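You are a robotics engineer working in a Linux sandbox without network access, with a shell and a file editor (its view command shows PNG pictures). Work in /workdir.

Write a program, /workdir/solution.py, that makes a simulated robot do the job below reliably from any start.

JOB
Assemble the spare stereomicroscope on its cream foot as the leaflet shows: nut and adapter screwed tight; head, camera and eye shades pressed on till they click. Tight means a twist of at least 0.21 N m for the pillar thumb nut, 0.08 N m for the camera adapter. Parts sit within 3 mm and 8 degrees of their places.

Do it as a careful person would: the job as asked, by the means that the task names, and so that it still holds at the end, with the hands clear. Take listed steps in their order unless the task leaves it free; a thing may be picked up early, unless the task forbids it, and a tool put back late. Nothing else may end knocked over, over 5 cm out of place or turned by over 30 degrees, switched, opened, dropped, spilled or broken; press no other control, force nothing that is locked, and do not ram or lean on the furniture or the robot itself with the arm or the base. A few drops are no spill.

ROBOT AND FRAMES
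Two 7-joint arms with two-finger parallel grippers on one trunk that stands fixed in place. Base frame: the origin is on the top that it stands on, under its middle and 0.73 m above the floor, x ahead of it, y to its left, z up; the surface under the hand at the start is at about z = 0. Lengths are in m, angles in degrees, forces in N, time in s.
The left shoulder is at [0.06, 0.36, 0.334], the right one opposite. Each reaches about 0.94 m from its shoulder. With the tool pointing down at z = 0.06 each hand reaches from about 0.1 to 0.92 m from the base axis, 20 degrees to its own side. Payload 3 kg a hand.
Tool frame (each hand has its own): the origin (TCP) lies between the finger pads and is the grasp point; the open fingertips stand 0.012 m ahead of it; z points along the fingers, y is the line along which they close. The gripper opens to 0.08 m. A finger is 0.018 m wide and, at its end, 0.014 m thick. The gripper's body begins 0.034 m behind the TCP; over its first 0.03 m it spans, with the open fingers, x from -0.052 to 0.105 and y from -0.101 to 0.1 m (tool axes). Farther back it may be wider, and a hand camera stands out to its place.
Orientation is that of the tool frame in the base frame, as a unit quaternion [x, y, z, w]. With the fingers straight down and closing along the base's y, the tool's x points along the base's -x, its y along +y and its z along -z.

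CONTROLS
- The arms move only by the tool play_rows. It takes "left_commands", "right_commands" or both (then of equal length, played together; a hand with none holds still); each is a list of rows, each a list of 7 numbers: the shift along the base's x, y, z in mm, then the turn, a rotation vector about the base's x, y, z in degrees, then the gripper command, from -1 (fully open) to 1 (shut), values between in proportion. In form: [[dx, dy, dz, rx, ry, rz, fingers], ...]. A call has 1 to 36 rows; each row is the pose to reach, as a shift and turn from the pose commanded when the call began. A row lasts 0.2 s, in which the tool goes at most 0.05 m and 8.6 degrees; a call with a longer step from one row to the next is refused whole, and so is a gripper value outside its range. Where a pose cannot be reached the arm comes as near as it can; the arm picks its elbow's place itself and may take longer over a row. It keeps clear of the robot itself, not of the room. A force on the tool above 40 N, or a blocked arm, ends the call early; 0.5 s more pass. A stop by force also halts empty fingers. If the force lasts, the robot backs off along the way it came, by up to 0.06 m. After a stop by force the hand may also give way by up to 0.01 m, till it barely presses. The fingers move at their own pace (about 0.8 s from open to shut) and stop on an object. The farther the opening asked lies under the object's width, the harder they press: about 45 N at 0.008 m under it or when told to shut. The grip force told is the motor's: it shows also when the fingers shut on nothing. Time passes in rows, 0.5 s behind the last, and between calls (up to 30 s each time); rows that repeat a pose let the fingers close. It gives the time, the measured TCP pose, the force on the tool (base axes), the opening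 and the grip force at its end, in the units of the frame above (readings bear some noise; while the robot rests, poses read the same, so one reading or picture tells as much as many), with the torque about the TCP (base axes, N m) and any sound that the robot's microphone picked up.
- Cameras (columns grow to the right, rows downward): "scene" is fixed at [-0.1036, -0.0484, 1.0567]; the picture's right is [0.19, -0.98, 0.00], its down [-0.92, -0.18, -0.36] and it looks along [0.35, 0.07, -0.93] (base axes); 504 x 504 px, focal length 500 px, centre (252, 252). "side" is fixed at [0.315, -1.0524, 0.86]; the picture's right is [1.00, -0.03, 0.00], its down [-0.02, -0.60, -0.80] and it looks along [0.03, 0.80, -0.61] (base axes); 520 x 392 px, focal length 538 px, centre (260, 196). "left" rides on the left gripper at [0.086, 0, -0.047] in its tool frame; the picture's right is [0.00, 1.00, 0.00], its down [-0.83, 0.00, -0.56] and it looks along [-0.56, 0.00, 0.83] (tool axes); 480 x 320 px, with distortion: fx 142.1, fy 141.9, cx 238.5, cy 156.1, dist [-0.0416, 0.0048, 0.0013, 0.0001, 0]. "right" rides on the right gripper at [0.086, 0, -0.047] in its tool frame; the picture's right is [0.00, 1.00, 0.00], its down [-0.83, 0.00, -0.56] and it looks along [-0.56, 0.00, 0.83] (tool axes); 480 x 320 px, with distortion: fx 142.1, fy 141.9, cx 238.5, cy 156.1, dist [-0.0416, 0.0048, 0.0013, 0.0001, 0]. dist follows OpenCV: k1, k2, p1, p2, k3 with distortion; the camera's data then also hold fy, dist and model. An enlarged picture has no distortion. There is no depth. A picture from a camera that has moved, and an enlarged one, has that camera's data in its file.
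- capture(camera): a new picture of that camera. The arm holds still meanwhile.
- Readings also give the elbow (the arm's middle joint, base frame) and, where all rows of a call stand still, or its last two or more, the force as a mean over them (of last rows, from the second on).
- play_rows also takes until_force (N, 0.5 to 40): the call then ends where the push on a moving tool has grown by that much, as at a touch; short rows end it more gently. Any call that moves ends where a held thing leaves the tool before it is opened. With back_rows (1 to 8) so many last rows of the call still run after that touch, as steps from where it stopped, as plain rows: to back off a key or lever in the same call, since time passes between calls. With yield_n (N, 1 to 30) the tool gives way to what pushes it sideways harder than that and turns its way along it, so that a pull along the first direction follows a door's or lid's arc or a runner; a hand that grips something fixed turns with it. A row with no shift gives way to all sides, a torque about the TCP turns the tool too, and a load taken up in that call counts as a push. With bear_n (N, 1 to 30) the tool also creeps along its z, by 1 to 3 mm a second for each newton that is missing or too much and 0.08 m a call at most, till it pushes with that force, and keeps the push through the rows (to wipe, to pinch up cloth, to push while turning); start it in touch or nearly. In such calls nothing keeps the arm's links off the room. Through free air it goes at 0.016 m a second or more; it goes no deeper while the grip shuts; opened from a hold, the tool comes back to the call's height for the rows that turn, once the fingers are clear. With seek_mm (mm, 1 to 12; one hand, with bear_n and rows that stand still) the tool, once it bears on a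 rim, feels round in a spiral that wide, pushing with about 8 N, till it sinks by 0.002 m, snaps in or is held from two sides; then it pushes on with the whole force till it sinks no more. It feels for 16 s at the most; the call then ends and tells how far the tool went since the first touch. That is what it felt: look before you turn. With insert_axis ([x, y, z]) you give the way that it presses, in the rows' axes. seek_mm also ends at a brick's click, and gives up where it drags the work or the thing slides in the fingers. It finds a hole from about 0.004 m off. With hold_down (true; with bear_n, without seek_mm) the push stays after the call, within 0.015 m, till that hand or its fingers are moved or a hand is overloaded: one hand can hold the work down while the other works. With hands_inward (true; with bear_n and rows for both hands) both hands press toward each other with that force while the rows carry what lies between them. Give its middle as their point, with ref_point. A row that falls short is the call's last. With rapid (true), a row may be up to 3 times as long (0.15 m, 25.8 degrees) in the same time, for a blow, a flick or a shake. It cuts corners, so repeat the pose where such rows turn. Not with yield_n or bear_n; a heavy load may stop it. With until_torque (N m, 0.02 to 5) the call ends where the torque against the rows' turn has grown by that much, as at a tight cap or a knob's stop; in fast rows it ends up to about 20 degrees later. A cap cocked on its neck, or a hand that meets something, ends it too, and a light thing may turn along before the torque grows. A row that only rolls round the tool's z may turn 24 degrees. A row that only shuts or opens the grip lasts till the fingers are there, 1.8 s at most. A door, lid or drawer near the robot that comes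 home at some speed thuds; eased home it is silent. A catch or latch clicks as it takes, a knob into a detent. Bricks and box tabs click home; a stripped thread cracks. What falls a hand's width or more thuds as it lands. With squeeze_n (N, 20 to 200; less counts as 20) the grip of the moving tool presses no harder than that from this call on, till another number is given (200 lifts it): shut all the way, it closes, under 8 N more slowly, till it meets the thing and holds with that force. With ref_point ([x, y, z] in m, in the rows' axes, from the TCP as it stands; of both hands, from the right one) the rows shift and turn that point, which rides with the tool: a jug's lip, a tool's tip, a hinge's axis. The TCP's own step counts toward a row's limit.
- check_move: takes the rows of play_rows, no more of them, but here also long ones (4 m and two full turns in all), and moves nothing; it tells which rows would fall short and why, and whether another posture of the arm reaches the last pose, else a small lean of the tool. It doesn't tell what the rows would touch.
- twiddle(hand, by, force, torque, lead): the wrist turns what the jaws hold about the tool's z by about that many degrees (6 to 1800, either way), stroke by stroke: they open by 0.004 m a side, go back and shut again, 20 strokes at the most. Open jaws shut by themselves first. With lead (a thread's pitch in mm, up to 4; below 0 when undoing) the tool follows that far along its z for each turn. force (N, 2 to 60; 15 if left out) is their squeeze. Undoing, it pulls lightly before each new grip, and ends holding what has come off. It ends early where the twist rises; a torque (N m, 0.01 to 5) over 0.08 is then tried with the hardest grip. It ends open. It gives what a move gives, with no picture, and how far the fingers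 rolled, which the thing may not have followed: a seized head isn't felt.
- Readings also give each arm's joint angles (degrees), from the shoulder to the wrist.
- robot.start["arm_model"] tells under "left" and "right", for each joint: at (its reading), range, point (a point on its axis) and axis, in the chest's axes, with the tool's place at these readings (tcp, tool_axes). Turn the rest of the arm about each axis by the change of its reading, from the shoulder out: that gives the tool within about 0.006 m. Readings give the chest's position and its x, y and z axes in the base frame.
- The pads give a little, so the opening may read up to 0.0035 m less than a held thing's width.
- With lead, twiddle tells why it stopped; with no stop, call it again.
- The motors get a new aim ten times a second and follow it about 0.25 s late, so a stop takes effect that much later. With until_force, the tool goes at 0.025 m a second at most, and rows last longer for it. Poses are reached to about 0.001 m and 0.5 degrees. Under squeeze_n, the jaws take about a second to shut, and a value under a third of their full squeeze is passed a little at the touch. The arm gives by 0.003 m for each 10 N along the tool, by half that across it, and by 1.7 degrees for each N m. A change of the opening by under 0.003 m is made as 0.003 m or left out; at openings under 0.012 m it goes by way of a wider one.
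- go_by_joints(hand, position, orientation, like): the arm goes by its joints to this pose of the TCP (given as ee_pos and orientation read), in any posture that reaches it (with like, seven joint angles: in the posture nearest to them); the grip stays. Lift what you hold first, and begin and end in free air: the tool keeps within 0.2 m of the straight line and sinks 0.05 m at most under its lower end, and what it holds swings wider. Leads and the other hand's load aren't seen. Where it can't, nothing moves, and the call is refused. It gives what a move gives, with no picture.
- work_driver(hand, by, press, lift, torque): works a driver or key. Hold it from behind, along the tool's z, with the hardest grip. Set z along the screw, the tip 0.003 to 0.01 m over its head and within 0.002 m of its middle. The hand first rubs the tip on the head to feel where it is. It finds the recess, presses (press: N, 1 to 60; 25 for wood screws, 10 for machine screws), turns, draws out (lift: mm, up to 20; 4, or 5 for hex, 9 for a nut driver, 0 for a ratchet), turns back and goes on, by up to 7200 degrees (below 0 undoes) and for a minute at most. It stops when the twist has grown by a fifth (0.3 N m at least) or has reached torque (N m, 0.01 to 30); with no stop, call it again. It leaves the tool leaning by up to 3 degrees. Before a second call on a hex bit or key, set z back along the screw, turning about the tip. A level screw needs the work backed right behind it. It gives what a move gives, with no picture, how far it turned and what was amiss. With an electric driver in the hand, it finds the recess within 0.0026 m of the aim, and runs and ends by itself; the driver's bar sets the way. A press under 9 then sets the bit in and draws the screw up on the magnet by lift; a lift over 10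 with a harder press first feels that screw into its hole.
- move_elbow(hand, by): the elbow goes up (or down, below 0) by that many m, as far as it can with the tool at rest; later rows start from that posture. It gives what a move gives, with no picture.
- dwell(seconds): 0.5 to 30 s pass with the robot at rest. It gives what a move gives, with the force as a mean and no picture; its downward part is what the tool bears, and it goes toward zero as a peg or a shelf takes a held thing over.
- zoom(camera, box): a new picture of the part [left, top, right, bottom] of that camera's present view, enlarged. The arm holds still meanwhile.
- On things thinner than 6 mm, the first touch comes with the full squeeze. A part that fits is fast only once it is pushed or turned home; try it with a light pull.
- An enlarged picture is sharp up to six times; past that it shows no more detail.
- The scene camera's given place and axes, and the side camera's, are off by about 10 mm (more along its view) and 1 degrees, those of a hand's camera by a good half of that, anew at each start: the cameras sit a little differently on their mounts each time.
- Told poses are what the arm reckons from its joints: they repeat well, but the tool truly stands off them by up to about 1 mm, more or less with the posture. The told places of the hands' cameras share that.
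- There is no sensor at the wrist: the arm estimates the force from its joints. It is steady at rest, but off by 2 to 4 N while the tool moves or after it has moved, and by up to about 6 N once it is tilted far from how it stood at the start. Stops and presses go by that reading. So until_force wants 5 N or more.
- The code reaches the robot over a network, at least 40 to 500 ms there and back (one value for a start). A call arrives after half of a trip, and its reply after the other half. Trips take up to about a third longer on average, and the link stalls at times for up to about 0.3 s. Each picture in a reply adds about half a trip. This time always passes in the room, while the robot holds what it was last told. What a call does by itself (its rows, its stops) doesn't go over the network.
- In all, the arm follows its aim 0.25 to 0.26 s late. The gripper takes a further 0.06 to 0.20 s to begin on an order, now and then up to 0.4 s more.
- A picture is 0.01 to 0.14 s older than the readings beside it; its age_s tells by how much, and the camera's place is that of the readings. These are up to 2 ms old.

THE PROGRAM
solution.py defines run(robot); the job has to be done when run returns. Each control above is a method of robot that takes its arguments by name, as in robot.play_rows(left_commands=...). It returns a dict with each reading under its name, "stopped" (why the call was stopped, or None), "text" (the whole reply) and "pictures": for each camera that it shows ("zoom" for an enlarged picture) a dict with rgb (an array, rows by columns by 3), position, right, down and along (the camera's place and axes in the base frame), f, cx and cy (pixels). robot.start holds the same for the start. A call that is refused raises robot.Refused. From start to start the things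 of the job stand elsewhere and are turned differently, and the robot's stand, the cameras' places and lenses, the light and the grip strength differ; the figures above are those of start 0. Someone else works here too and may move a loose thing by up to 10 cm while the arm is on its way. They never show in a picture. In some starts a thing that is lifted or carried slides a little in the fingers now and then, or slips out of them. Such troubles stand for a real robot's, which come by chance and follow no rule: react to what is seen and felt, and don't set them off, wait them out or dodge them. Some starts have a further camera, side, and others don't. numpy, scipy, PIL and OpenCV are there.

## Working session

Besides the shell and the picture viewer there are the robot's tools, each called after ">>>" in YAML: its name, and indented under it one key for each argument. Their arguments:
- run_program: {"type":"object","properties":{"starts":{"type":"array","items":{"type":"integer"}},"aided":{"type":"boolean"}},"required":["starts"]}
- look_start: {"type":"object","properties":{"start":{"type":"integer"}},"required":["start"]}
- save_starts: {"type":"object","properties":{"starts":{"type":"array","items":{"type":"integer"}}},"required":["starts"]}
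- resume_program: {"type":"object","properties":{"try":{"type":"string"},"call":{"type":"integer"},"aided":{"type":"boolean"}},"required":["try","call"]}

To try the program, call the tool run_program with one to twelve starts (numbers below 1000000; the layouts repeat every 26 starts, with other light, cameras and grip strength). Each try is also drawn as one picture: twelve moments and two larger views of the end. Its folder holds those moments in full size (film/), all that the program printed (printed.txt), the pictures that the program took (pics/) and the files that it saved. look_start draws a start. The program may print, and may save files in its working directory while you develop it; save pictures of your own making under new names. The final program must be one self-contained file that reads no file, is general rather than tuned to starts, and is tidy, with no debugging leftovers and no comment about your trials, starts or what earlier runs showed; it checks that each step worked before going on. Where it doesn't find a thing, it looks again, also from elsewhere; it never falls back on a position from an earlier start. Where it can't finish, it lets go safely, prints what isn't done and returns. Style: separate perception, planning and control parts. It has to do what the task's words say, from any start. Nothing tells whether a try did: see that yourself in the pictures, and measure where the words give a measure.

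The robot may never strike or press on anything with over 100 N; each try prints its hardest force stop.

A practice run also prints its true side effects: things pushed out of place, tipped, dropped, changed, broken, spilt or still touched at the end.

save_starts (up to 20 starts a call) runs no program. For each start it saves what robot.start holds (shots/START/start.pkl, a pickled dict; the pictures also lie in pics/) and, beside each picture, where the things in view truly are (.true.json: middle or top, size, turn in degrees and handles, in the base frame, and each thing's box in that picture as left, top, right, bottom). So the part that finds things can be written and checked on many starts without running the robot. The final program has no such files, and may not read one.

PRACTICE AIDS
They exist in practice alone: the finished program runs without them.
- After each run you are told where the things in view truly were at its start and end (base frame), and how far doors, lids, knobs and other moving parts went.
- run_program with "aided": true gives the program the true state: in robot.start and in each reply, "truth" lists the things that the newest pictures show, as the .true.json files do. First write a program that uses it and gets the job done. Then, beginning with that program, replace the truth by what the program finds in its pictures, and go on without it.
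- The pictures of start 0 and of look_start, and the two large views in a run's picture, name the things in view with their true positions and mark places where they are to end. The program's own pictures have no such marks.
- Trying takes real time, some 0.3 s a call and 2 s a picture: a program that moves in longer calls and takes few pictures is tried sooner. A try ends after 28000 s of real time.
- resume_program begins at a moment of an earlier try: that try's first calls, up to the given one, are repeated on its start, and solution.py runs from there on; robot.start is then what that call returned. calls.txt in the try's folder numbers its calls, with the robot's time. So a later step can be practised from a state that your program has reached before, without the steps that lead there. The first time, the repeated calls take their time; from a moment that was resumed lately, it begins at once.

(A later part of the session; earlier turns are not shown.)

```bash
cd /workdir && cat src/k_handler.py src/l_job.py
```

```text
# ======================================================================================
# Control: taking, fitting, pressing and screwing
# ======================================================================================

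class Handler:
    """Does the hands' work, and checks by look and feel that each piece of it came off."""

    def __init__(self, mover, observer):
        self.mover, self.observer, self.bench, self.link = mover, observer, mover.bench, mover.link

    def measure(self, views, part, step):
        if part is self.bench.perched:
            self.observer.find_on_seat(views[-1], step)
        else:
            self.observer.find_loose(views, part, 0.015 if len(views) == 1 else 0)

    def reach(self, hand, grip, approach, part, step):
        """Puts the open fingers round a part, after measuring it from afar and from close by."""
        arm, way = self.mover.arms[hand], approach.dock.way
        arm.asked_opening = min(grip.width + approach.dock.gape, FULLY_OPEN)
        self.mover.arrive(hand, approach)
        views = [self.observer.look(hand, part.centre, part.kind.radius + 0.025)]
        self.measure(views, part, step)
        tool = part.pose @ approach.turn @ grip.tool
        hover = ((transform(part.pose, part.kind.hull) - tool[:3, 3]) @ way).max() + 0.028
        arm.move(along(tool, way, hover))
        views.append(self.observer.look(hand, part.centre, part.kind.radius + 0.01))
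        self.measure(views, part, step)
        tool = part.pose @ approach.turn @ grip.tool
        arm.move(arm.steered(along(tool, way, hover - 0.008)))
        arm.touch(tool, 8, 0.005)
        if gap(arm.pose, tool) > 4 * MM:
            raise Trouble(f"the fingers met something on their way to the {part.kind.name}")

    def grasp(self, hand, grip, name):
        arm = self.mover.arms[hand]
        opening = arm.asked_opening
        arm.close()
        if not arm.grasps(grip.width):
            closed = arm.opening
            arm.open(opening)
            raise Trouble(f"the fingers closed to {closed / MM:.0f} mm, which does not fit the {name}")

    def pick(self, transfer, part, step):
        hand, arm = transfer.hand, self.mover.arms[transfer.hand]
        self.reach(hand, transfer.grip, transfer.pick, part, step)
        in_tool = inverse(arm.pose) @ part.pose @ transfer.pick.turn
        self.grasp(hand, transfer.grip, part.kind.name)
        self.bench.forget(part)
        self.mover.loads[hand] = Load(part, transfer.grip, in_tool, transfer.place)
        self.mover.withdraw(hand)

    def check_hold(self, hand):
        load = self.mover.loads[hand]
        if not self.mover.arms[hand].grasps(load.grip.width):
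            raise Trouble(f"the {load.part.kind.name} is no longer between the fingers")

    def release(self, hand, gape):
        self.mover.arms[hand].open(self.mover.arms[hand].opening + gape)
        self.mover.loads[hand] = None
        self.mover.withdraw(hand)

    def set_down(self, hand):
        """Leaves the held part on the table, at the place planned for it."""
        arm, load = self.mover.arms[hand], self.mover.loads[hand]
        self.mover.arrive(hand, load.place)
        self.check_hold(hand)
        self.observer.look(hand, transform(arm.pose @ load.in_tool, load.part.kind.centre), load.part.kind.radius + 0.015)
        pose = load.place.dock.pose @ load.place.turn
        tool = pose @ inverse(load.in_tool)
        arm.move(along(tool, UP, 0.015))
        arm.touch(along(tool, UP, -0.008), 6)
        load.part.pose = pose
        self.bench.loose.append(load.part)
        self.release(hand, load.place.dock.gape)

    def aim_at_seat(self, hand, step, height):
        """The tool pose that holds the load so many mm above its seat."""
        load = self.mover.loads[hand]
        return self.bench.seat(step) @ load.place.turn @ mm(z=height) @ inverse(load.in_tool)

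    def height(self, hand, step):
        """How many mm the load is above its seat."""
        return (inverse(self.bench.seat(step)) @ self.mover.arms[hand].pose @ self.mover.loads[hand].in_tool)[2, 3] / MM

    def bring(self, hand, step):
        """Holds the load just short of its parent, in line with its seat."""
        arm, load = self.mover.arms[hand], self.mover.loads[hand]
        self.mover.arrive(hand, load.place)
        self.check_hold(hand)
        mouth = transform(self.bench.seat(step), (0, 0, step.entry * MM))
        views = [self.observer.look(hand, mouth - 0.02 * UP, 0.1)]
        self.observer.find_assembly(views[0])
        self.observer.find_seat(views, step, True)
        arm.move(self.aim_at_seat(hand, step, step.entry + 16))
        mouth = transform(self.bench.seat(step), (0, 0, (step.entry - 10) * MM))
        held = transform(arm.pose @ load.in_tool, step.kind.centre)
        views.append(self.observer.look(hand, (mouth + held) / 2, step.kind.radius + 0.02))
        self.observer.find_seat(views, step, False)
        self.check_hold(hand)
        for height in (9, 4):
            arm.move(arm.steered(self.aim_at_seat(hand, step, step.entry + height)))

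    def insert(self, hand, step):
        """Pushes the load lightly onto its parent, and feels for the hole if it meets a rim."""
        arm, way = self.mover.arms[hand], self.bench.seat(step)[:3, 2]
        goal, enough = (step.stop, 60) if step.action == "slide" else (-5, step.stop + 2.5)
        for attempt in range(3):
            if attempt:
                arm.seek(-way)
            arm.touch(self.aim_at_seat(hand, step, goal), 7, 0.002)
            self.check_hold(hand)
            if self.height(hand, step) < enough:
                return
        raise Trouble(f"the {step.kind.name} stays {self.height(hand, step):.0f} mm above its seat")

    def press(self, hand, step, clicks):
        """Pushes harder and harder till there have been more clicks than `clicks`."""
        for force in np.append(np.arange(10, step.effort, 4), [step.effort] * 2):
            if self.link.clicks == clicks:
                self.mover.arms[hand].feel(self.aim_at_seat(hand, step, -14), float(force), 0.002)
        if self.link.clicks == clicks:
            raise Trouble(f"the {step.kind.name} did not click")

    def mount(self, hand, step):
        """Fits the load and lets go of it."""
        self.bring(hand, step)
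        clicks = self.link.clicks
        self.insert(hand, step)
        if step.action == "press":
            self.press(hand, step, clicks)
        self.release(hand, self.mover.loads[hand].place.dock.gape)

    def inspect(self, hand, step):
        """Looks at this step's part on its parent. Returns its pose relative to its seat."""
        centre = transform(self.bench.seat(step), step.kind.centre)
        self.observer.find_on_seat(self.observer.look(hand, centre, step.kind.radius + 0.035), step)
        return inverse(self.bench.seat(step)) @ self.bench.perched.pose

    def steady_head(self, hand, grip, approach):
        """Takes hold of the head from the side and swings it to its place."""
        arm, head = self.mover.arms[hand], self.bench.find(HEAD)
        arm.asked_opening = min(grip.width + approach.dock.gape, FULLY_OPEN)
        self.mover.arrive(hand, approach)
        tool = head.pose @ grip.tool
        arm.move(along(tool, approach.dock.way, 0.03))
        arm.touch(tool, 7)
        if gap(arm.pose, tool) > 4 * MM:
            raise Trouble("the fingers met something on their way to the head")
        self.grasp(hand, grip, head.kind.name)
        self.mover.steadying = hand
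        swing = head.pose @ turn(z=-self.bench.head_turn) @ inverse(head.pose)
        arm.follow([head.pose @ turn(z=-angle) @ inverse(head.pose) @ arm.aim
                    for angle in np.linspace(0, self.bench.head_turn, int(abs(self.bench.head_turn) / 3) + 2)[1:]])
        self.bench.move_from(head, swing)
        self.bench.head_turn, self.mover.exits[hand] = 0.0, swing @ self.mover.exits[hand]

    def free_head(self):
        hand, self.mover.steadying = self.mover.steadying, None
        if hand:
            self.release(hand, 0.02)

    def screw(self, hand, approach, step):
        """Turns a part that sits on its thread till the twist has risen to the step's effort."""
        arm = self.mover.arms[hand]
        self.reach(hand, SCREWING_GRIPS[step.kind], approach, self.bench.perched, step)
        height = (inverse(self.bench.seat(step)) @ self.bench.perched.pose)[2, 3] / MM
        degrees = 360 * (np.clip(height, 0, step.stop) / step.pitch + 2.5)
        calls = int(degrees / 900) + 1
        tight = any(arm.twiddle(float(degrees / calls), step.effort, step.pitch) for _ in range(calls))
        self.mover.withdraw(hand)
        self.free_head()
        return tight

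# ======================================================================================
# The job
# ======================================================================================

class Job:
    ATTEMPTS = 8

    def __init__(self, robot):
        self.bench = Bench()
        self.mover = Mover(Link(robot), self.bench)
        self.observer = Observer(self.mover)
        self.surveyor = Surveyor(self.mover, self.observer.cameras)
        self.handler = Handler(self.mover, self.observer)
        self.troubles, self.attempted = [], None
        self.last_seen = np.zeros(3)

    def penalty(self, hand, grip):
        return sum(3 * (hand is other) + 2 * (grip is used) for other, used in self.troubles)

    def holder(self):
        return next((hand for hand, load in self.mover.loads.items() if load), None)

    def pick(self, transfer, part, step):
        self.attempted, self.last_seen = (transfer.hand, transfer.grip), part.centre
        try:
            self.handler.pick(transfer, part, step)
        except Trouble:
            self.bench.loose = [other for other in self.bench.loose if other is not part]
            raise

    def relay(self, part, step):
        """Moves a part that no hand can take straight to its seat to a roomy spot in the middle."""
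        planners = self.mover.planners(part)
        for spot in free_spots(self.bench, part):
            transfer = best_transfer(planners, part.kind.grips, table_dock(part),
                                     spot_dock(spot, part.kind.rests[part.kind.usual_rest]), self.penalty)
            if transfer:
                self.pick(transfer, part, step)
                self.handler.set_down(transfer.hand)
                return
        raise Trouble(f"no hand can get at the {part.kind.name}")

    def sources(self, step):
        """The parts that could serve for this step, each with its dock."""
        if self.bench.perched:
            return [(self.bench.perched, replace(seat_dock(step, self.bench.perched.pose), depth=0.0))]
        return [(part, table_dock(part)) for part in self.bench.loose if part.kind is step.kind]

    def fetch(self, step):
        """Takes a part for this step with a hand that can bring it to its seat."""
        if step.kind in self.surveyor.missing():
            self.surveyor.search(step.kind, self.last_seen)
        for _ in range(4):
            self.bench.reseat()
            seat = seat_dock(step, self.bench.seat(step))
            plans = [(best_transfer(self.mover.planners(part), step.kind.grips, dock, seat, self.penalty), part)
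                     for part, dock in self.sources(step)]
            if any(transfer for transfer, _ in plans):
                return self.pick(*min((plan for plan in plans if plan[0]), key=lambda plan: plan[0].cost), step)
            self.relay(plans[0][1], step)
        raise Trouble(f"no hand can bring the {step.kind.name} to its seat")

    def steady_head(self, step=None):
        """Takes the head from its side, so that the other hand has room to screw this step's part onto it."""
        options = steadying_options(self.mover.planners(), self.bench.find(HEAD))
        for _, hand, grip, approach in sorted(options, key=lambda option: option[0] + self.penalty(*option[1:3])):
            planner = self.mover.planner(other_hand(hand), self.bench.perched, approach.inner)
            if step is None or best_turning(planner, step, self.bench.perched):
                self.attempted = hand, grip
                return self.handler.steady_head(hand, grip, approach)
        raise Trouble("no hand can steady the head")

    def tighten(self, step):
        """Screws the perched part down. Returns the hand that did it."""
        if step.parent is HEAD:
            self.steady_head(step)
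        part, grip = self.bench.perched, SCREWING_GRIPS[step.kind]
        options = [(approach.cost + self.penalty(hand, grip), hand, approach)
                   for hand, planner in self.mover.planners(part).items()
                   for approach in [best_turning(planner, step, part)] if approach]
        if not options:
            raise Trouble(f"no hand can turn the {step.kind.name}")
        _, hand, approach = min(options, key=lambda option: option[0])
        if not self.handler.screw(hand, approach, step):
            self.handler.inspect(hand, step)
            raise Trouble(f"the {step.kind.name} turns without getting tight")
        return hand

    def place(self, step):
        """Puts this step's part on its parent. Returns the hand that did it."""
        if not self.holder():
            self.fetch(step)
        hand = self.holder()
        self.handler.mount(hand, step)
        return hand

    def attempt(self, step):
        if step.action == "press":
            self.place(step)
            return
        if step.action != "screw":
            hand = self.place(step)
        else:
            if not self.bench.perched:
                self.handler.inspect(self.place(step), step)
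            hand = self.tighten(step)
        offset = self.handler.inspect(hand, step)
        askew = abs(wrap(heading(offset), step.kind.period)) if step.kind.period else 0
        if offset[2, 3] > 2.8 * MM or max(angle_between(offset[:3, 2], UP), askew) > 6:
            raise Trouble(f"the {step.kind.name} sits {offset[2, 3] / MM:.0f} mm high and {askew:.0f} degrees off")

    def recover(self, step):
        """Gets the hands out of their docks, and looks after a part that has left the fingers."""
        for hand, arm in self.mover.arms.items():
            load, docked = self.mover.loads[hand], self.mover.exits[hand] is not None
            if hand != self.mover.steadying:
                self.mover.withdraw(hand)
            if load and not arm.grasps(load.grip.width):
                self.mover.loads[hand], self.last_seen = None, arm.pose[:3, 3]
                if docked and gap(arm.pose, self.bench.seat(step)) < 0.2:
                    self.handler.inspect(hand, step)
        self.handler.free_head()

    def do(self, step):
        self.troubles, self.attempted = [], None
        for attempt in range(self.ATTEMPTS):
            try:
                if attempt:
                    self.recover(step)
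                self.attempt(step)
            except Trouble as trouble:
                print(f"{step.kind.name}: {trouble}")
                self.troubles += [self.attempted] if self.attempted else []
                self.attempted = None
            else:
                self.bench.fitted.append(Part(step.kind, self.bench.seat(step)))
                self.bench.perched = None
                return
        raise Trouble(f"the {step.kind.name} could not be fitted")

    def run(self):
        try:
            self.surveyor.explore()
            for step in LEAFLET:
                self.do(step)
            print("The microscope is assembled.")
        except Trouble as trouble:
            print(f"Stopped: {trouble}.")
            print("Not done:", ", ".join(step.kind.name for step in LEAFLET[max(len(self.bench.fitted) - 1, 0):]))
        for hand in HANDS:
            self.mover.park(hand)


def run(robot):
    Job(robot).run()
```

```bash
cd /workdir && cat src/j_observer.py dev/sim.py dev/why.py dev/sim_all.sh dev/d.sh dev/log.py mk.sh
```

```text
# ======================================================================================
# Perception: keeping the model of the bench up to date
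# ======================================================================================

class Observer:
    """Measures single parts from close by."""
    LEAST_SUPPORT = 0.28

    def __init__(self, mover):
        self.mover, self.bench = mover, mover.bench
        self.cameras = {hand: HandCamera(arm) for hand, arm in mover.arms.items()}

    def look(self, hand, point, radius):
        """A view of the surroundings of a point. Where the hand holds something, that is measured too."""
        view, load = self.cameras[hand].look(point, radius), self.mover.loads[hand]
        if self.mover.steadying:
            arm = self.mover.arms[self.mover.steadying]
            view = view.behind(placed(hand_solids(arm.opening), arm.pose))
        if load:
            self.find_load(view, load, self.cameras[hand].tool_in(view))
            view = view.behind(load.part.solids)
        return view

    def find_load(self, view, load, tool):
        """A held part is where it was gripped, unless the view shows better that it slid between the pads."""
        part = Part(load.part.kind, tool @ load.in_tool)
        steady = relocate([view], part, (0.5, 0.7, 0.5, 0.3, 0.7, 0.3), tool)
        slid = relocate([view], part, (3, 0.7, 3, 0.5, 6, 0.5), tool, 0.012, range(-24, 25, 6), ((0, 0, 1), (1, 0, 0)))
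        load.part.pose = (slid if slid.support > steady.support + 0.05 else steady).pose
        load.in_tool = inverse(tool) @ load.part.pose

    def among_others(self, views, parts):
        """The views with every other part nearby as cover."""
        cover = [solid for other in self.bench.parts() for solid in other.solids
                 if other not in parts and np.linalg.norm(other.centre - parts[0].centre) < 0.16 + other.kind.radius]
        return [view.behind(cover) for view in views]

    def bears_out(self, view, part):
        support = relocate([view], part, (0.7, 0.7, 0.7, 0.3, 0.3, 0.7)).support
        return support > self.LEAST_SUPPORT and view.colour_match(part) > 0.25

    def find_loose(self, views, part, reach):
        """Finds a part on the table near where it was; raises Trouble if the newest view does not show it."""
        views = self.among_others(views, [part])
        swings = range(-12, 13, 4) if part.kind.period or abs(part.pose[2, 2]) < 0.9 else (0,)
        part.pose = relocate(views, part, (4, 4, 0.4, 0.2, 0.2, 4), None, reach, swings).pose
        if not self.bears_out(views[-1], part):
            raise Trouble(f"the {part.kind.name} is not where it was")

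    def find_assembly(self, view):
        """Finds the foot, with all that is on it, near where it was."""
        self.bench.reseat()
        whole = joined(self.bench.fitted, self.bench.foot.pose)
        fit = relocate(self.among_others([view], self.bench.fitted), whole, (3, 3, 0.3, 0.1, 0.1, 2), whole.pose,
                       0.008, (-3, 0, 3))
        if fit.support < 0.2:
            raise Trouble("the microscope is not where it was")
        self.bench.foot.pose = shift(*fit.pose[:2, 3]) @ turn(z=heading(fit.pose))
        self.bench.reseat()

    def find_fitted(self, views, part, roughly):
        """Finds a fitted part within its play, and moves the parts fitted after it along."""
        play = 0.5 + 1.5 * self.bench.level(part.kind)
        swings = range(-24, 25, 4) if part.kind is HEAD and roughly else (0,)
        tilt = 1.0 if part.kind is EYEPIECE else 0.25
        doubt = (min(play, 2), min(play, 2), 0.5, tilt, tilt, 2 if part.kind.period else 0.01)
        reach = play * MM if roughly and play > 2 else 0
        change = relocate(self.among_others(views, [part]), part, doubt, part.pose, reach, swings).pose @ inverse(part.pose)
        self.bench.move_from(part, change)
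        if part.kind is HEAD:
            self.bench.head_turn = wrap(heading(part.pose) - heading(self.bench.foot.pose))

    def find_seat(self, views, step, roughly):
        """Finds the part that takes this step's part, by way of the head if that carries it."""
        if self.bench.level(step.parent) > self.bench.level(HEAD):
            self.find_fitted(views, self.bench.find(HEAD), roughly)
            roughly = False
        self.find_fitted(views, self.bench.parent(step), roughly)

    def find_on_seat(self, view, step):
        """Finds this step's part on its seat or on the way in; raises Trouble if the view does not show it there."""
        part = self.bench.perched = self.bench.perched or Part(step.kind, self.bench.seat(step))
        if step.kind is not HEAD:
            self.find_seat([view], step, True)
        seat = self.bench.seat(step)
        view, = self.among_others([view], [part])
        swings = range(-40, 41, 5) if step.kind in (CLIP, HEAD) else (0,)
        poses = [seat @ mm(z=height) @ turn(z=swing) for height in range(0, int(step.entry) + 4, 2) for swing in swings]
        part.pose = search(view, step.kind.solids, poses, 1.5 * MM, seat[:3, :2].T).pose
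        part.pose = relocate([view], part, (0.8, 0.8, 3, 1.5, 1.5, 3 if step.kind.period else 0.01), part.pose).pose
        if not self.bears_out(view, part):
            self.bench.perched = None
            raise Trouble(f"the {step.kind.name} is not to be seen on its seat")


# From where the table is scanned: the hand, its camera's place, the tool's lean and two corners of what it covers.
STATIONS = (("left", (0.34, 0.42, 0.55), -13, (0.0, 0.0), (0.85, 0.85)),
            ("left", (0.26, 0.14, 0.55), -16, (-0.08, -0.25), (0.7, 0.6)),
            ("right", (0.26, -0.12, 0.55), -16, (-0.08, -0.55), (0.7, 0.3)),
            ("right", (0.36, -0.36, 0.55), -13, (0.0, -0.62), (0.85, 0.1)))
OTHER_PLACES = ((0, 0, 0), (0.12, -0.05, 0), (-0.03, -0.1, 0.03))

# From where the foot is seen for calibration: bearing, slant, the tool's lean and distance.
FOOT_VIEWS = ((0, 25, 0, 0.28), (-70, 45, 5, 0.27), (-140, 25, 0, 0.28),
              (180, 40, 15, 0.25), (140, 25, 0, 0.22), (70, 45, 5, 0.27))


def walls(low, high):
    """The walls behind and left of the top. What lies right of the part that was seen is taken to be in use."""
    return [box((high[0], -2, 0), (2, 2, 2)), box((-1, high[1], 0), (2, 2, 2)),
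            box((-1, -2, 0), (2, low[1], 0.3 if low[1] < -0.59 else 2))]


def unseen(height):
    return box((0.12, -1, 0), (1, 1, height))


class Surveyor:
    """Finds out what is on the bench, at first and whenever a part has gone astray."""

    def __init__(self, mover, cameras):
        self.mover, self.bench, self.cameras = mover, mover.bench, cameras
        self.top = None

    def scan(self, station, offset=(0, 0, 0)):
        """A list with the hand and its sheet; empty if the station cannot be reached."""
        hand, eye, lean, low, high = station
        camera = self.cameras[hand]
        if not self.mover.visit(hand, [camera.aimed(np.add(eye, offset), 0, 0, 0, lean)]):
            return []
        links = [solid for arm in self.mover.arms.values() for solid in arm_solids(arm.kinematics, arm.posture)]
        return [(hand, camera.scan(low, high, [solid for solid in links if solid.at[2, 3] < eye[2] - 0.1]))]

    def overviews(self, sheets):
        return [self.cameras[hand].overview(sheet) for hand, sheet in sheets]

    def find_easel(self, views, spot, reach, turns):
        finder = Finder(views, [Part(STAND, np.eye(4))] + self.bench.fitted, self.top)
        merit, pose = finder.locate(EASEL, np.eye(4), spot, reach, turns)
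        if merit > 0:
            self.bench.fixtures[1:] = [Part(EASEL, pose)]

    def find_foot(self, views):
        """The foot in the view that shows it best, or None. Before calibration the views do not agree."""
        found = [candidate for view in views for finder in [Finder([view], self.bench.fixtures, self.top)]
                 for spot, radius in finder.blobs() for candidate in finder.candidates([FOOT], spot, radius, False)
                 if finder.in_sight(candidate[1])]
        return max(found, key=lambda candidate: candidate[0], default=(0, None))[1]

    def calibrate(self, hand):
        camera, foot, sightings = self.cameras[hand], self.bench.foot, []
        for bearing, slant, lean, distance in FOOT_VIEWS:
            poses = [camera.aimed(foot.centre - 0.03 * UP, distance + more, bearing + aside, slant, lean)
                     for more in (0, 0.05) for aside in (0, -20, 20)]
            if self.mover.visit(hand, poses):
                view = camera.look(foot.centre - 0.02 * UP, 0.12)
                depths, swings = ((-6, 0, 6), (0,)) if sightings else (range(-18, 19, 9), range(-4, 5, 2))
                poses = [along(foot.pose @ turn(z=swing), view.pose[:3, 2], depth * MM) for depth in depths for swing in swings]
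                fit = refine([view], FOOT.solids, search(view, FOOT.solids, poses, 0.025).pose, (8, 8, 15, 2, 2, 2))
                fit = refine([view], FOOT.solids, fit.pose, (8, 8, 15, 2, 2, 2))
                if fit.support > 0.3:
                    sightings.append(camera.sighting(view, fit))
                    camera.calibrate(sightings, foot)
        if len(sightings) < 3:
            raise Trouble(f"the {hand} camera did not see the foot from enough sides")

    def explore(self):
        """Finds the walls, the leaflet and the foot, calibrates the cameras on the foot, and finds the parts."""
        for arm in self.mover.arms.values():
            arm.move(shift(-0.04, 0, 0.14) @ arm.aim)
        reached = np.max([arm.pose[:2, 3] for arm in self.mover.arms.values()], axis=0) + (0.08, 0.13)
        self.bench.room = [unseen(0.3)] + walls((0, -1), np.maximum(reached, (0.7, 0.57)))
        sheets, foot = [], None
        for offset in OTHER_PLACES:
            sheets += [sheet for station in STATIONS for sheet in self.scan(station, offset)]
            views = self.overviews(sheets)
            self.top = bench_top(views)
            self.find_easel(views, (self.top[1, 0] - 0.21, 0.05), 0.3, np.arange(-24, 25, 6))
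            foot = self.find_foot(views)
            if foot:
                break
        else:
            raise Trouble("the microscope's foot is not to be seen")
        self.bench.fitted = [foot]
        self.bench.room = [unseen(0.08)] + walls(*self.top)
        for hand in reversed(HANDS):
            self.calibrate(hand)
        views = self.overviews(sheets)
        self.top = bench_top(views)
        for easel in self.bench.fixtures[1:]:
            self.find_easel(views, easel.pose[:2, 3], 0.05, heading(easel.pose) + np.arange(-8, 9, 4))
        self.bench.room = walls(*self.top)
        self.bench.loose = Finder(views, self.bench.parts(), self.top).gather(self.missing())

    def missing(self):
        """The kinds of the parts whose places are not known."""
        known = Counter(part.kind for part in self.bench.parts() + [load.part for load in self.mover.loads.values() if load])
        return list((Counter(step.kind for step in LEAFLET) - known).elements())

    def update(self, views):
        """Forgets the parts that the views show to be gone, and looks for all that are missing."""
        finder = Finder(views, self.bench.fixtures + self.bench.fitted, self.top)
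        self.bench.loose = [part for part in self.bench.loose if not finder.in_sight(part) or finder.confirms(part)]
        finder.note(self.bench.loose)
        self.bench.loose += finder.gather(self.missing(), any_rest=True)

    def search(self, kind, near):
        """Scans the table again, beginning near a spot, till every part of a kind is found."""
        for offset in OTHER_PLACES:
            for station in sorted(STATIONS, key=lambda station: abs(station[1][1] - near[1])):
                sheets = self.scan(station, offset)
                if sheets:
                    self.update(self.overviews(sheets))
                if kind not in self.missing():
                    return
            if any(part.kind is kind for part in self.bench.loose):
                return
        raise Trouble(f"the {kind.name} is not to be seen anywhere")
# kinematic dry run of the whole job with perfect knowledge
exec(open('/workdir/dev/show.py').read().split("if __name__")[0])
import time,traceback
LAY=pickle.load(open('dev/layouts.pkl','rb'))
class Mock:
    class Refused(Exception): pass
    def __init__(s,i):
        s.start=pickle.load(open(f'/workdir/shots/{i%13}/start.pkl','rb')); s.s=dict(s.start,stopped=None); s.k={h:Kinematics(h,s.start) for h in HANDS}; s.resets=0; s.rows=0; s.width=.03
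        for h in HANDS: s.setq(h,PARKED)
        s.start.update(s.s)
    def setq(s,h,q):
        T=s.k[h].tool(np.array(q)); s.s=dict(s.s); s.s[h+'_joint angles']=list(q); s.s[h+'_ee_pos']=list(T[:3,3]); s.s[h+'_orientation']=list(Rotation.from_matrix(T[:3,:3]).as_quat()); return s.s
    def go_by_joints(s,hand,position,orientation,like):
        s.resets+=1; T=shift(*position); T[:3,:3]=Rotation.from_quat(orientation).as_matrix(); return dict(s.setq(hand,s.k[hand].track(np.array(like)[None],T)[0][0]))
    def play_rows(s,left_commands=None,right_commands=None,**kw):
        for h,rows in(('left',left_commands),('right',right_commands)):
            if rows:
                q=np.array(s.s[h+'_joint angles'])[None]; T0=s.k[h].tool(q[0]); s.rows+=len(rows)
                for r in rows:
                    T=turn(*r[3:6])@T0; T[:3,3]=T0[:3,3]+np.array(r[:3])/1000; q,_=s.k[h].track(q,T)
                    if s.k[h].slack(q[0])<0: print('    LIMIT',h,q[0].round()); return dict(s.s,stopped='limit')
                s.setq(h,q[0]); s.s[h+'_width']=.04*(1-rows[-1][6]) or s.width
        return dict(s.s)
    def twiddle(s,**kw): return dict(s.s,stopped='torque asked for')
Observer.look=lambda *a:None
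for m in('find_loose','find_assembly','find_seat'): setattr(Observer,m,lambda *a:None)
def fos(s,v,step):
    b=s.bench
    if not b.perched: b.perched=Part(step.kind,b.seat(step)@mm(z=step.stop*(step.action=='screw')))
Observer.find_on_seat=fos
_screw=Handler.screw
def screw(s,h,a,step): r=_screw(s,h,a,step); s.bench.perched.pose=s.bench.seat(step); return r
Handler.screw=screw
_grasp=Handler.grasp
def grasp(s,hand,grip,name): s.link.robot.width=grip.width; _grasp(s,hand,grip,name)
Handler.grasp=grasp
Handler.press=lambda *a:None
OUT=[]
_pick=Handler.pick
def pick(s,T,part,step):
    OUT.append(f"{part.kind.name[:5]}{T.hand[0].upper()}{T.cost:.0f}"+('r' if T.place.dock.pose[2,3]<.1 and np.linalg.norm(T.place.dock.pose[:2,3]-s.bench.foot.pose[:2,3])>.08 else '')); ORIG[part.kind]=ORIG.get(part.kind,[])+[Part(part.kind,part.pose.copy())]; LAST[0]=part
    if VERB: print('  pick',part.kind.name,T.hand,(part.centre*1000).round(),'grip',tw(T.grip.tool@FINGERS_DOWN),'cost %.1f %.1f %.1f'%(T.cost,T.pick.cost,T.place.cost),T.pick.posture.round(),T.place.posture.round())
    _pick(s,T,part,step)
Handler.pick=pick
ORIG={}; LAST=[None]; VERB=os.environ.get('V')
def search(s,kind,near): s.bench.loose.append(LAST[0])
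Surveyor.search=search
_st=Handler.steady_head
def st(s,h,g,a): OUT.append(f"HOLD{h[0].upper()}{a.cost:.0f}/{g.tool[0,3]*1000:.0f}/{angle_between(g.tool[:3,2],-UP):.0f}"); _st(s,h,g,a)
Handler.steady_head=st
def make(n):
    L=LAY[n%13]; j=Job(Mock(n)); b=j.bench; b.room=walls(*L['top']); j.surveyor.top=L['top']; b.fixtures.append(Part(EASEL,L['easel'])); b.fitted=[Part(FOOT,L['foot'].copy())]; b.loose=[Part(KN[k],p.copy()) for k,p in L['loose']]
    return j
def assembled(n,count):
    j=make(n); b=j.bench
    for st_ in LEAFLET[:count]:
        b.loose.remove(next(p for p in b.loose if p.kind is st_.kind)); b.fitted.append(Part(st_.kind,b.seat(st_)))
    return j
if __name__=='__main__' and len(sys.argv)>1:
  for n in map(int,sys.argv[1:]):
    j=make(n); OUT.clear(); t=time.time(); Job.ATTEMPTS=3
    for step in LEAFLET:
        try: j.do(step)
        except Trouble as e:
            OUT.append('FAIL:'+step.kind.name); b=j.bench
            for h in HANDS: j.mover.loads[h]=None; j.mover.exits[h]=None; j.mover.link.reading=j.mover.link.robot.setq(h,PARKED); j.mover.arms[h].aim=j.mover.arms[h].pose
            j.mover.steadying=None
            if step.kind not in j.surveyor.missing() and not b.perched: b.loose.remove(next(p for p in b.loose if p.kind is step.kind))
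            b.perched=None; b.fitted.append(Part(step.kind,b.seat(step)))
    print(n,' '.join(OUT),'resets',j.mover.link.robot.resets,'rows',j.mover.link.robot.rows,round(time.time()-t),'s',flush=True)
__name__='x'; exec(open('/workdir/dev/sim.py').read())
def why(planner,grip,dock,C):
    balls=hand_balls(min(grip.width+dock.gape,FULLY_OPEN)); body,fingers=balls[:len(HAND_BALLS)],balls[len(HAND_BALLS):]
    for choice in dock.turns:
        tool=dock.pose@choice@grip.tool
        if tool[2,2]>.3: continue
        path=[along(tool,dock.way,l) for l in np.linspace(dock.length,dock.depth,7)]
        if planner.hand_clearance(path[-1],fingers)<.0002 or planner.hand_clearance(path[:-1]+[along(path[-1],dock.way,.005)],fingers).min()<.0015: C['finger']+=1; continue
        if planner.hand_clearance(path,body).min()<.003: C['body']+=1; continue
        Q=planner.natural_postures(path[0])
        if not Q: C['noIK' if not len(planner.kinematics.postures(path[0])) else 'unnat']+=1
        for q in Q:
            P=planner.foresee(q,path)
            if len(P)<7: C['follow']+=1
            elif planner.kinematics.slack(P).min()<2.5: C['slack']+=1
            elif planner.arm_clearance(P).min()<.005: C['arm']+=1
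            else: C['OK']+=1
for a in sys.argv[1:]:
    n,i=map(int,a.split(':')); step=LEAFLET[i]; j=make(n); b=j.bench
    for st_ in LEAFLET[:i]:
        if st_.kind is not step.kind: b.loose.remove(next(p for p in b.loose if p.kind is st_.kind))
        b.fitted.append(Part(st_.kind,b.seat(st_)))
    for part in [p for p in b.loose if p.kind is step.kind]:
        r=[]
        for h,pl in j.mover.planners(part).items():
            C=Counter()
            for g in step.kind.grips: why(pl,g,table_dock(part),C)
            r.append((h[0],dict(C)))
        if not any('OK' in c for _,c in r):
            near=sorted((round(np.linalg.norm((p.centre-part.centre)[:2])*1000),p.kind.name) for p in b.parts(part) if p.kind is not STAND)[:3]
            print(n,step.kind.name,(part.centre[:2]*1000).round(),round(heading(part.pose)),r,near)
        else: print(n,step.kind.name,(part.centre[:2]*1000).round(),'pickable',[h for h,c in r if 'OK' in c])
cd /workdir; export OMP_NUM_THREADS=1 OPENBLAS_NUM_THREADS=1; (python3 dev/sim.py ${1:-0 1 2 3 4 5 6} > /tmp/a.txt 2>&1 &  python3 dev/sim.py ${2:-7 8 9 10 11 12} > /tmp/b.txt 2>&1; wait); cat /tmp/a.txt /tmp/b.txt | uniq | cut -c1-260
#!/bin/bash
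# d.sh run start firststep laststep [exclude regex]
f=$(ls /workdir/runs/$(printf %03d $1)_start*/detail.txt); awk -v a="$2" -v b="$3" '/^== step/{s=$3} s>=a && s<=b' $f | grep -v "^      # [0-9]* [a-z_]*  {'stops so far[^}]*}$" | grep -v "${4:-NOTHING}" | sed -E 's/ +/ /g' | cut -c1-${W:-150}


# ---- development logging ----
import pickle,time,sys,traceback
np.set_printoptions(suppress=True,linewidth=220,precision=2)
def tw(T): t=twist_between(np.eye(4),T); return np.append(t[:3]/MM,np.degrees(t[3:])).round(1)
LOG=[]; NC=[0]; FULL=open('detail.txt','w'); SHEETS=[]; JOB=[None]
def say(*a): print(*a,file=FULL,flush=True)
_print=print
def print(*a,**k):
    if 'file' not in k: _print('!!',*a,file=FULL,flush=True)
    _print(*a,**k)
_vi=View.__init__
def _init(s,picture,pose,cover=(),wood=None):
    _vi(s,picture,pose,cover,wood); s.id=len(LOG)
    LOG.append(dict(tag=f'{len(LOG)}',jpg=cv2.imencode('.png',picture['rgb'])[1],f=s.focal,cx=s.centre[0],cy=s.centre[1],pose=pose,items={},wood=wood,known=picture.get('known'),call=NC[0],fits=[]))
View.__init__=_init
_rel=relocate
def relocate(views,part,doubt,frame=None,reach=0.0,swings=(0,),axes=((1,0,0),(0,1,0))):
    f=_rel(views,part,doubt,frame,reach,swings,axes); who=sys._getframe(1).f_code.co_name
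    if who not in('sharpen',):
        fr=shift(*part.centre) if frame is None else frame
        say(f'    v{views[-1].id}',who,part.kind.name,tw(inverse(fr)@f.pose@inverse(part.pose)@fr),round(f.support,2),'col %.2f'%views[-1].colour_match(part) if who=='bears_out' else '')
        e=LOG[views[-1].id]; e['fits'].append((who,part.kind.name,part.pose.copy(),f.pose.copy(),f.support,frame))
        if part.kind.name!='assembly': e['items'][part.kind.name]=f.pose
    return f
_call=Link.call
def call(s,name,**kw):
    NC[0]+=1
    try: r=_call(s,name,**kw)
    except Trouble as t: say('      #',NC[0],t); raise
    std=('stops so far','head pan, tilt','arm_model','stopped','text','t','pictures','truth','halt')
    ex={k:v for k,v in r.items() if k not in std and not any(k.endswith(e) for e in('ee_pos','orientation','wrist_force','wrist_torque','width','gripper_force','joint angles','elbow','chest position','chest axes',"tool's z of",'of its own','mean force','pressing with')) and not k.startswith('stopped in')}
    st=r.get('stopped') or ''
    if 'changed by as much' in st: st=''
    if ex or st: say('      #',NC[0],name,st[:160],ex)
    return r
Link.call=call
def wrap_method(cls,name,before=None,after=None):
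    orig=getattr(cls,name)
    def f(s,*a,**k):
        if before: before(s,*a,**k)
        r=orig(s,*a,**k)
        if after: after(s,r,*a,**k)
        return r
    setattr(cls,name,f)
CUR=[None]
def where(arm):
    j=JOB[0]; load=j.mover.loads[arm.hand]
    if load and CUR[0] and j.mover.exits[arm.hand] is not None: return tw(inverse(j.bench.seat(CUR[0])@load.place.turn)@arm.pose@load.in_tool)
    return ''
wrap_method(Arm,'feel',after=lambda s,r,pose,force,*a: say('    feel',NC[0],force,'HALT' if r['halt'] else 'free',where(s) if len(where(s)) else tw(inverse(pose)@s.pose),s.force))
wrap_method(Arm,'seek',after=lambda s,r,*a: say('    seek',NC[0],where(s),s.force))
wrap_method(Arm,'close',after=lambda s,r: say('    closed',NC[0],round(s.opening*1000,1),s.read('gripper_force')))
def start_step(s,step):
    CUR[0]=step; say('== step',LEAFLET.index(step),step.kind.name,'call',NC[0],'t',s.mover.link.reading['t'],'foot',tw(s.bench.foot.pose)[[0,1,5]],'head',round(s.bench.head_turn,1))
wrap_method(Job,'do',before=start_step)
wrap_method(Handler,'pick',before=lambda s,T,part,step: say('  pick',T.hand,(part.centre*1000).round(),'up %.2f'%part.pose[2,2],'grip',tw(T.grip.tool@FINGERS_DOWN),'cost %.1f %.1f %.1f'%(T.cost,T.pick.cost,T.place.cost),T.pick.posture.round(),T.place.posture.round()))
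wrap_method(Handler,'steady_head',before=lambda s,h,g,a: say('  steady',h,tw(g.tool@FINGERS_DOWN),round(a.cost,1),a.posture.round()))
wrap_method(Handler,'screw',before=lambda s,h,a,*r: say('  screw',h,round(a.cost,1),a.posture.round()))
wrap_method(Handler,'set_down',before=lambda s,h: say('  set down',h,tw(s.mover.loads[h].place.dock.pose)))
wrap_method(Observer,'find_on_seat',after=lambda s,r,view,step: say('  ON SEAT',step.kind.name,tw(inverse(s.bench.seat(step))@s.bench.perched.pose)))
wrap_method(Surveyor,'calibrate',after=lambda s,r,h: say('cal',h,tw(s.cameras[h].correction),tw(s.bench.foot.pose)))
def loose(s,r,*a): say('loose',len(s.bench.loose),[(p.kind.name,*(p.centre[:2]*1000).round().astype(int).tolist()) for p in s.bench.loose if not a or p.pose[2,2]<.9],'missing',[k.name for k in s.missing()],'top',s.top.ravel(),'easel',[tw(p.pose)[[0,1,5]] for p in s.bench.fixtures[1:]])
wrap_method(Surveyor,'explore',after=loose); wrap_method(Surveyor,'update',after=loose)
wrap_method(Mover,'route',after=lambda s,r,h,q: (not r or np.abs(s.arms[h].posture-q).max()>6) and say('  ROUTE',h,r,s.arms[h].posture.round(),q.round()))
def run(robot):
    j=JOB[0]=Job(robot); t=time.process_time()
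    try: j.run()
    except Exception: print(traceback.format_exc()[-1500:])
    finally:
        pickle.dump(LOG,open('log.pkl','wb')); b=j.bench
        pickle.dump(dict(fitted=[(p.kind.name,p.pose) for p in b.fitted],loose=[(p.kind.name,p.pose) for p in b.loose],fixtures=[(p.kind.name,p.pose) for p in b.fixtures],top=j.surveyor.top,cor={h:c.correction for h,c in j.observer.cameras.items()}),open('state.pkl','wb'))
        print('calls',NC[0],'t',j.mover.link.reading['t'],'cpu',round(time.process_time()-t))
#!/bin/bash
cd /workdir; cat src/[a-l]_*.py "$@" > solution.py; python3 -m pyflakes solution.py 2>/dev/null | head; python3 -c "import runpy; runpy.run_path('solution.py')"; rm -f detail.txt
```

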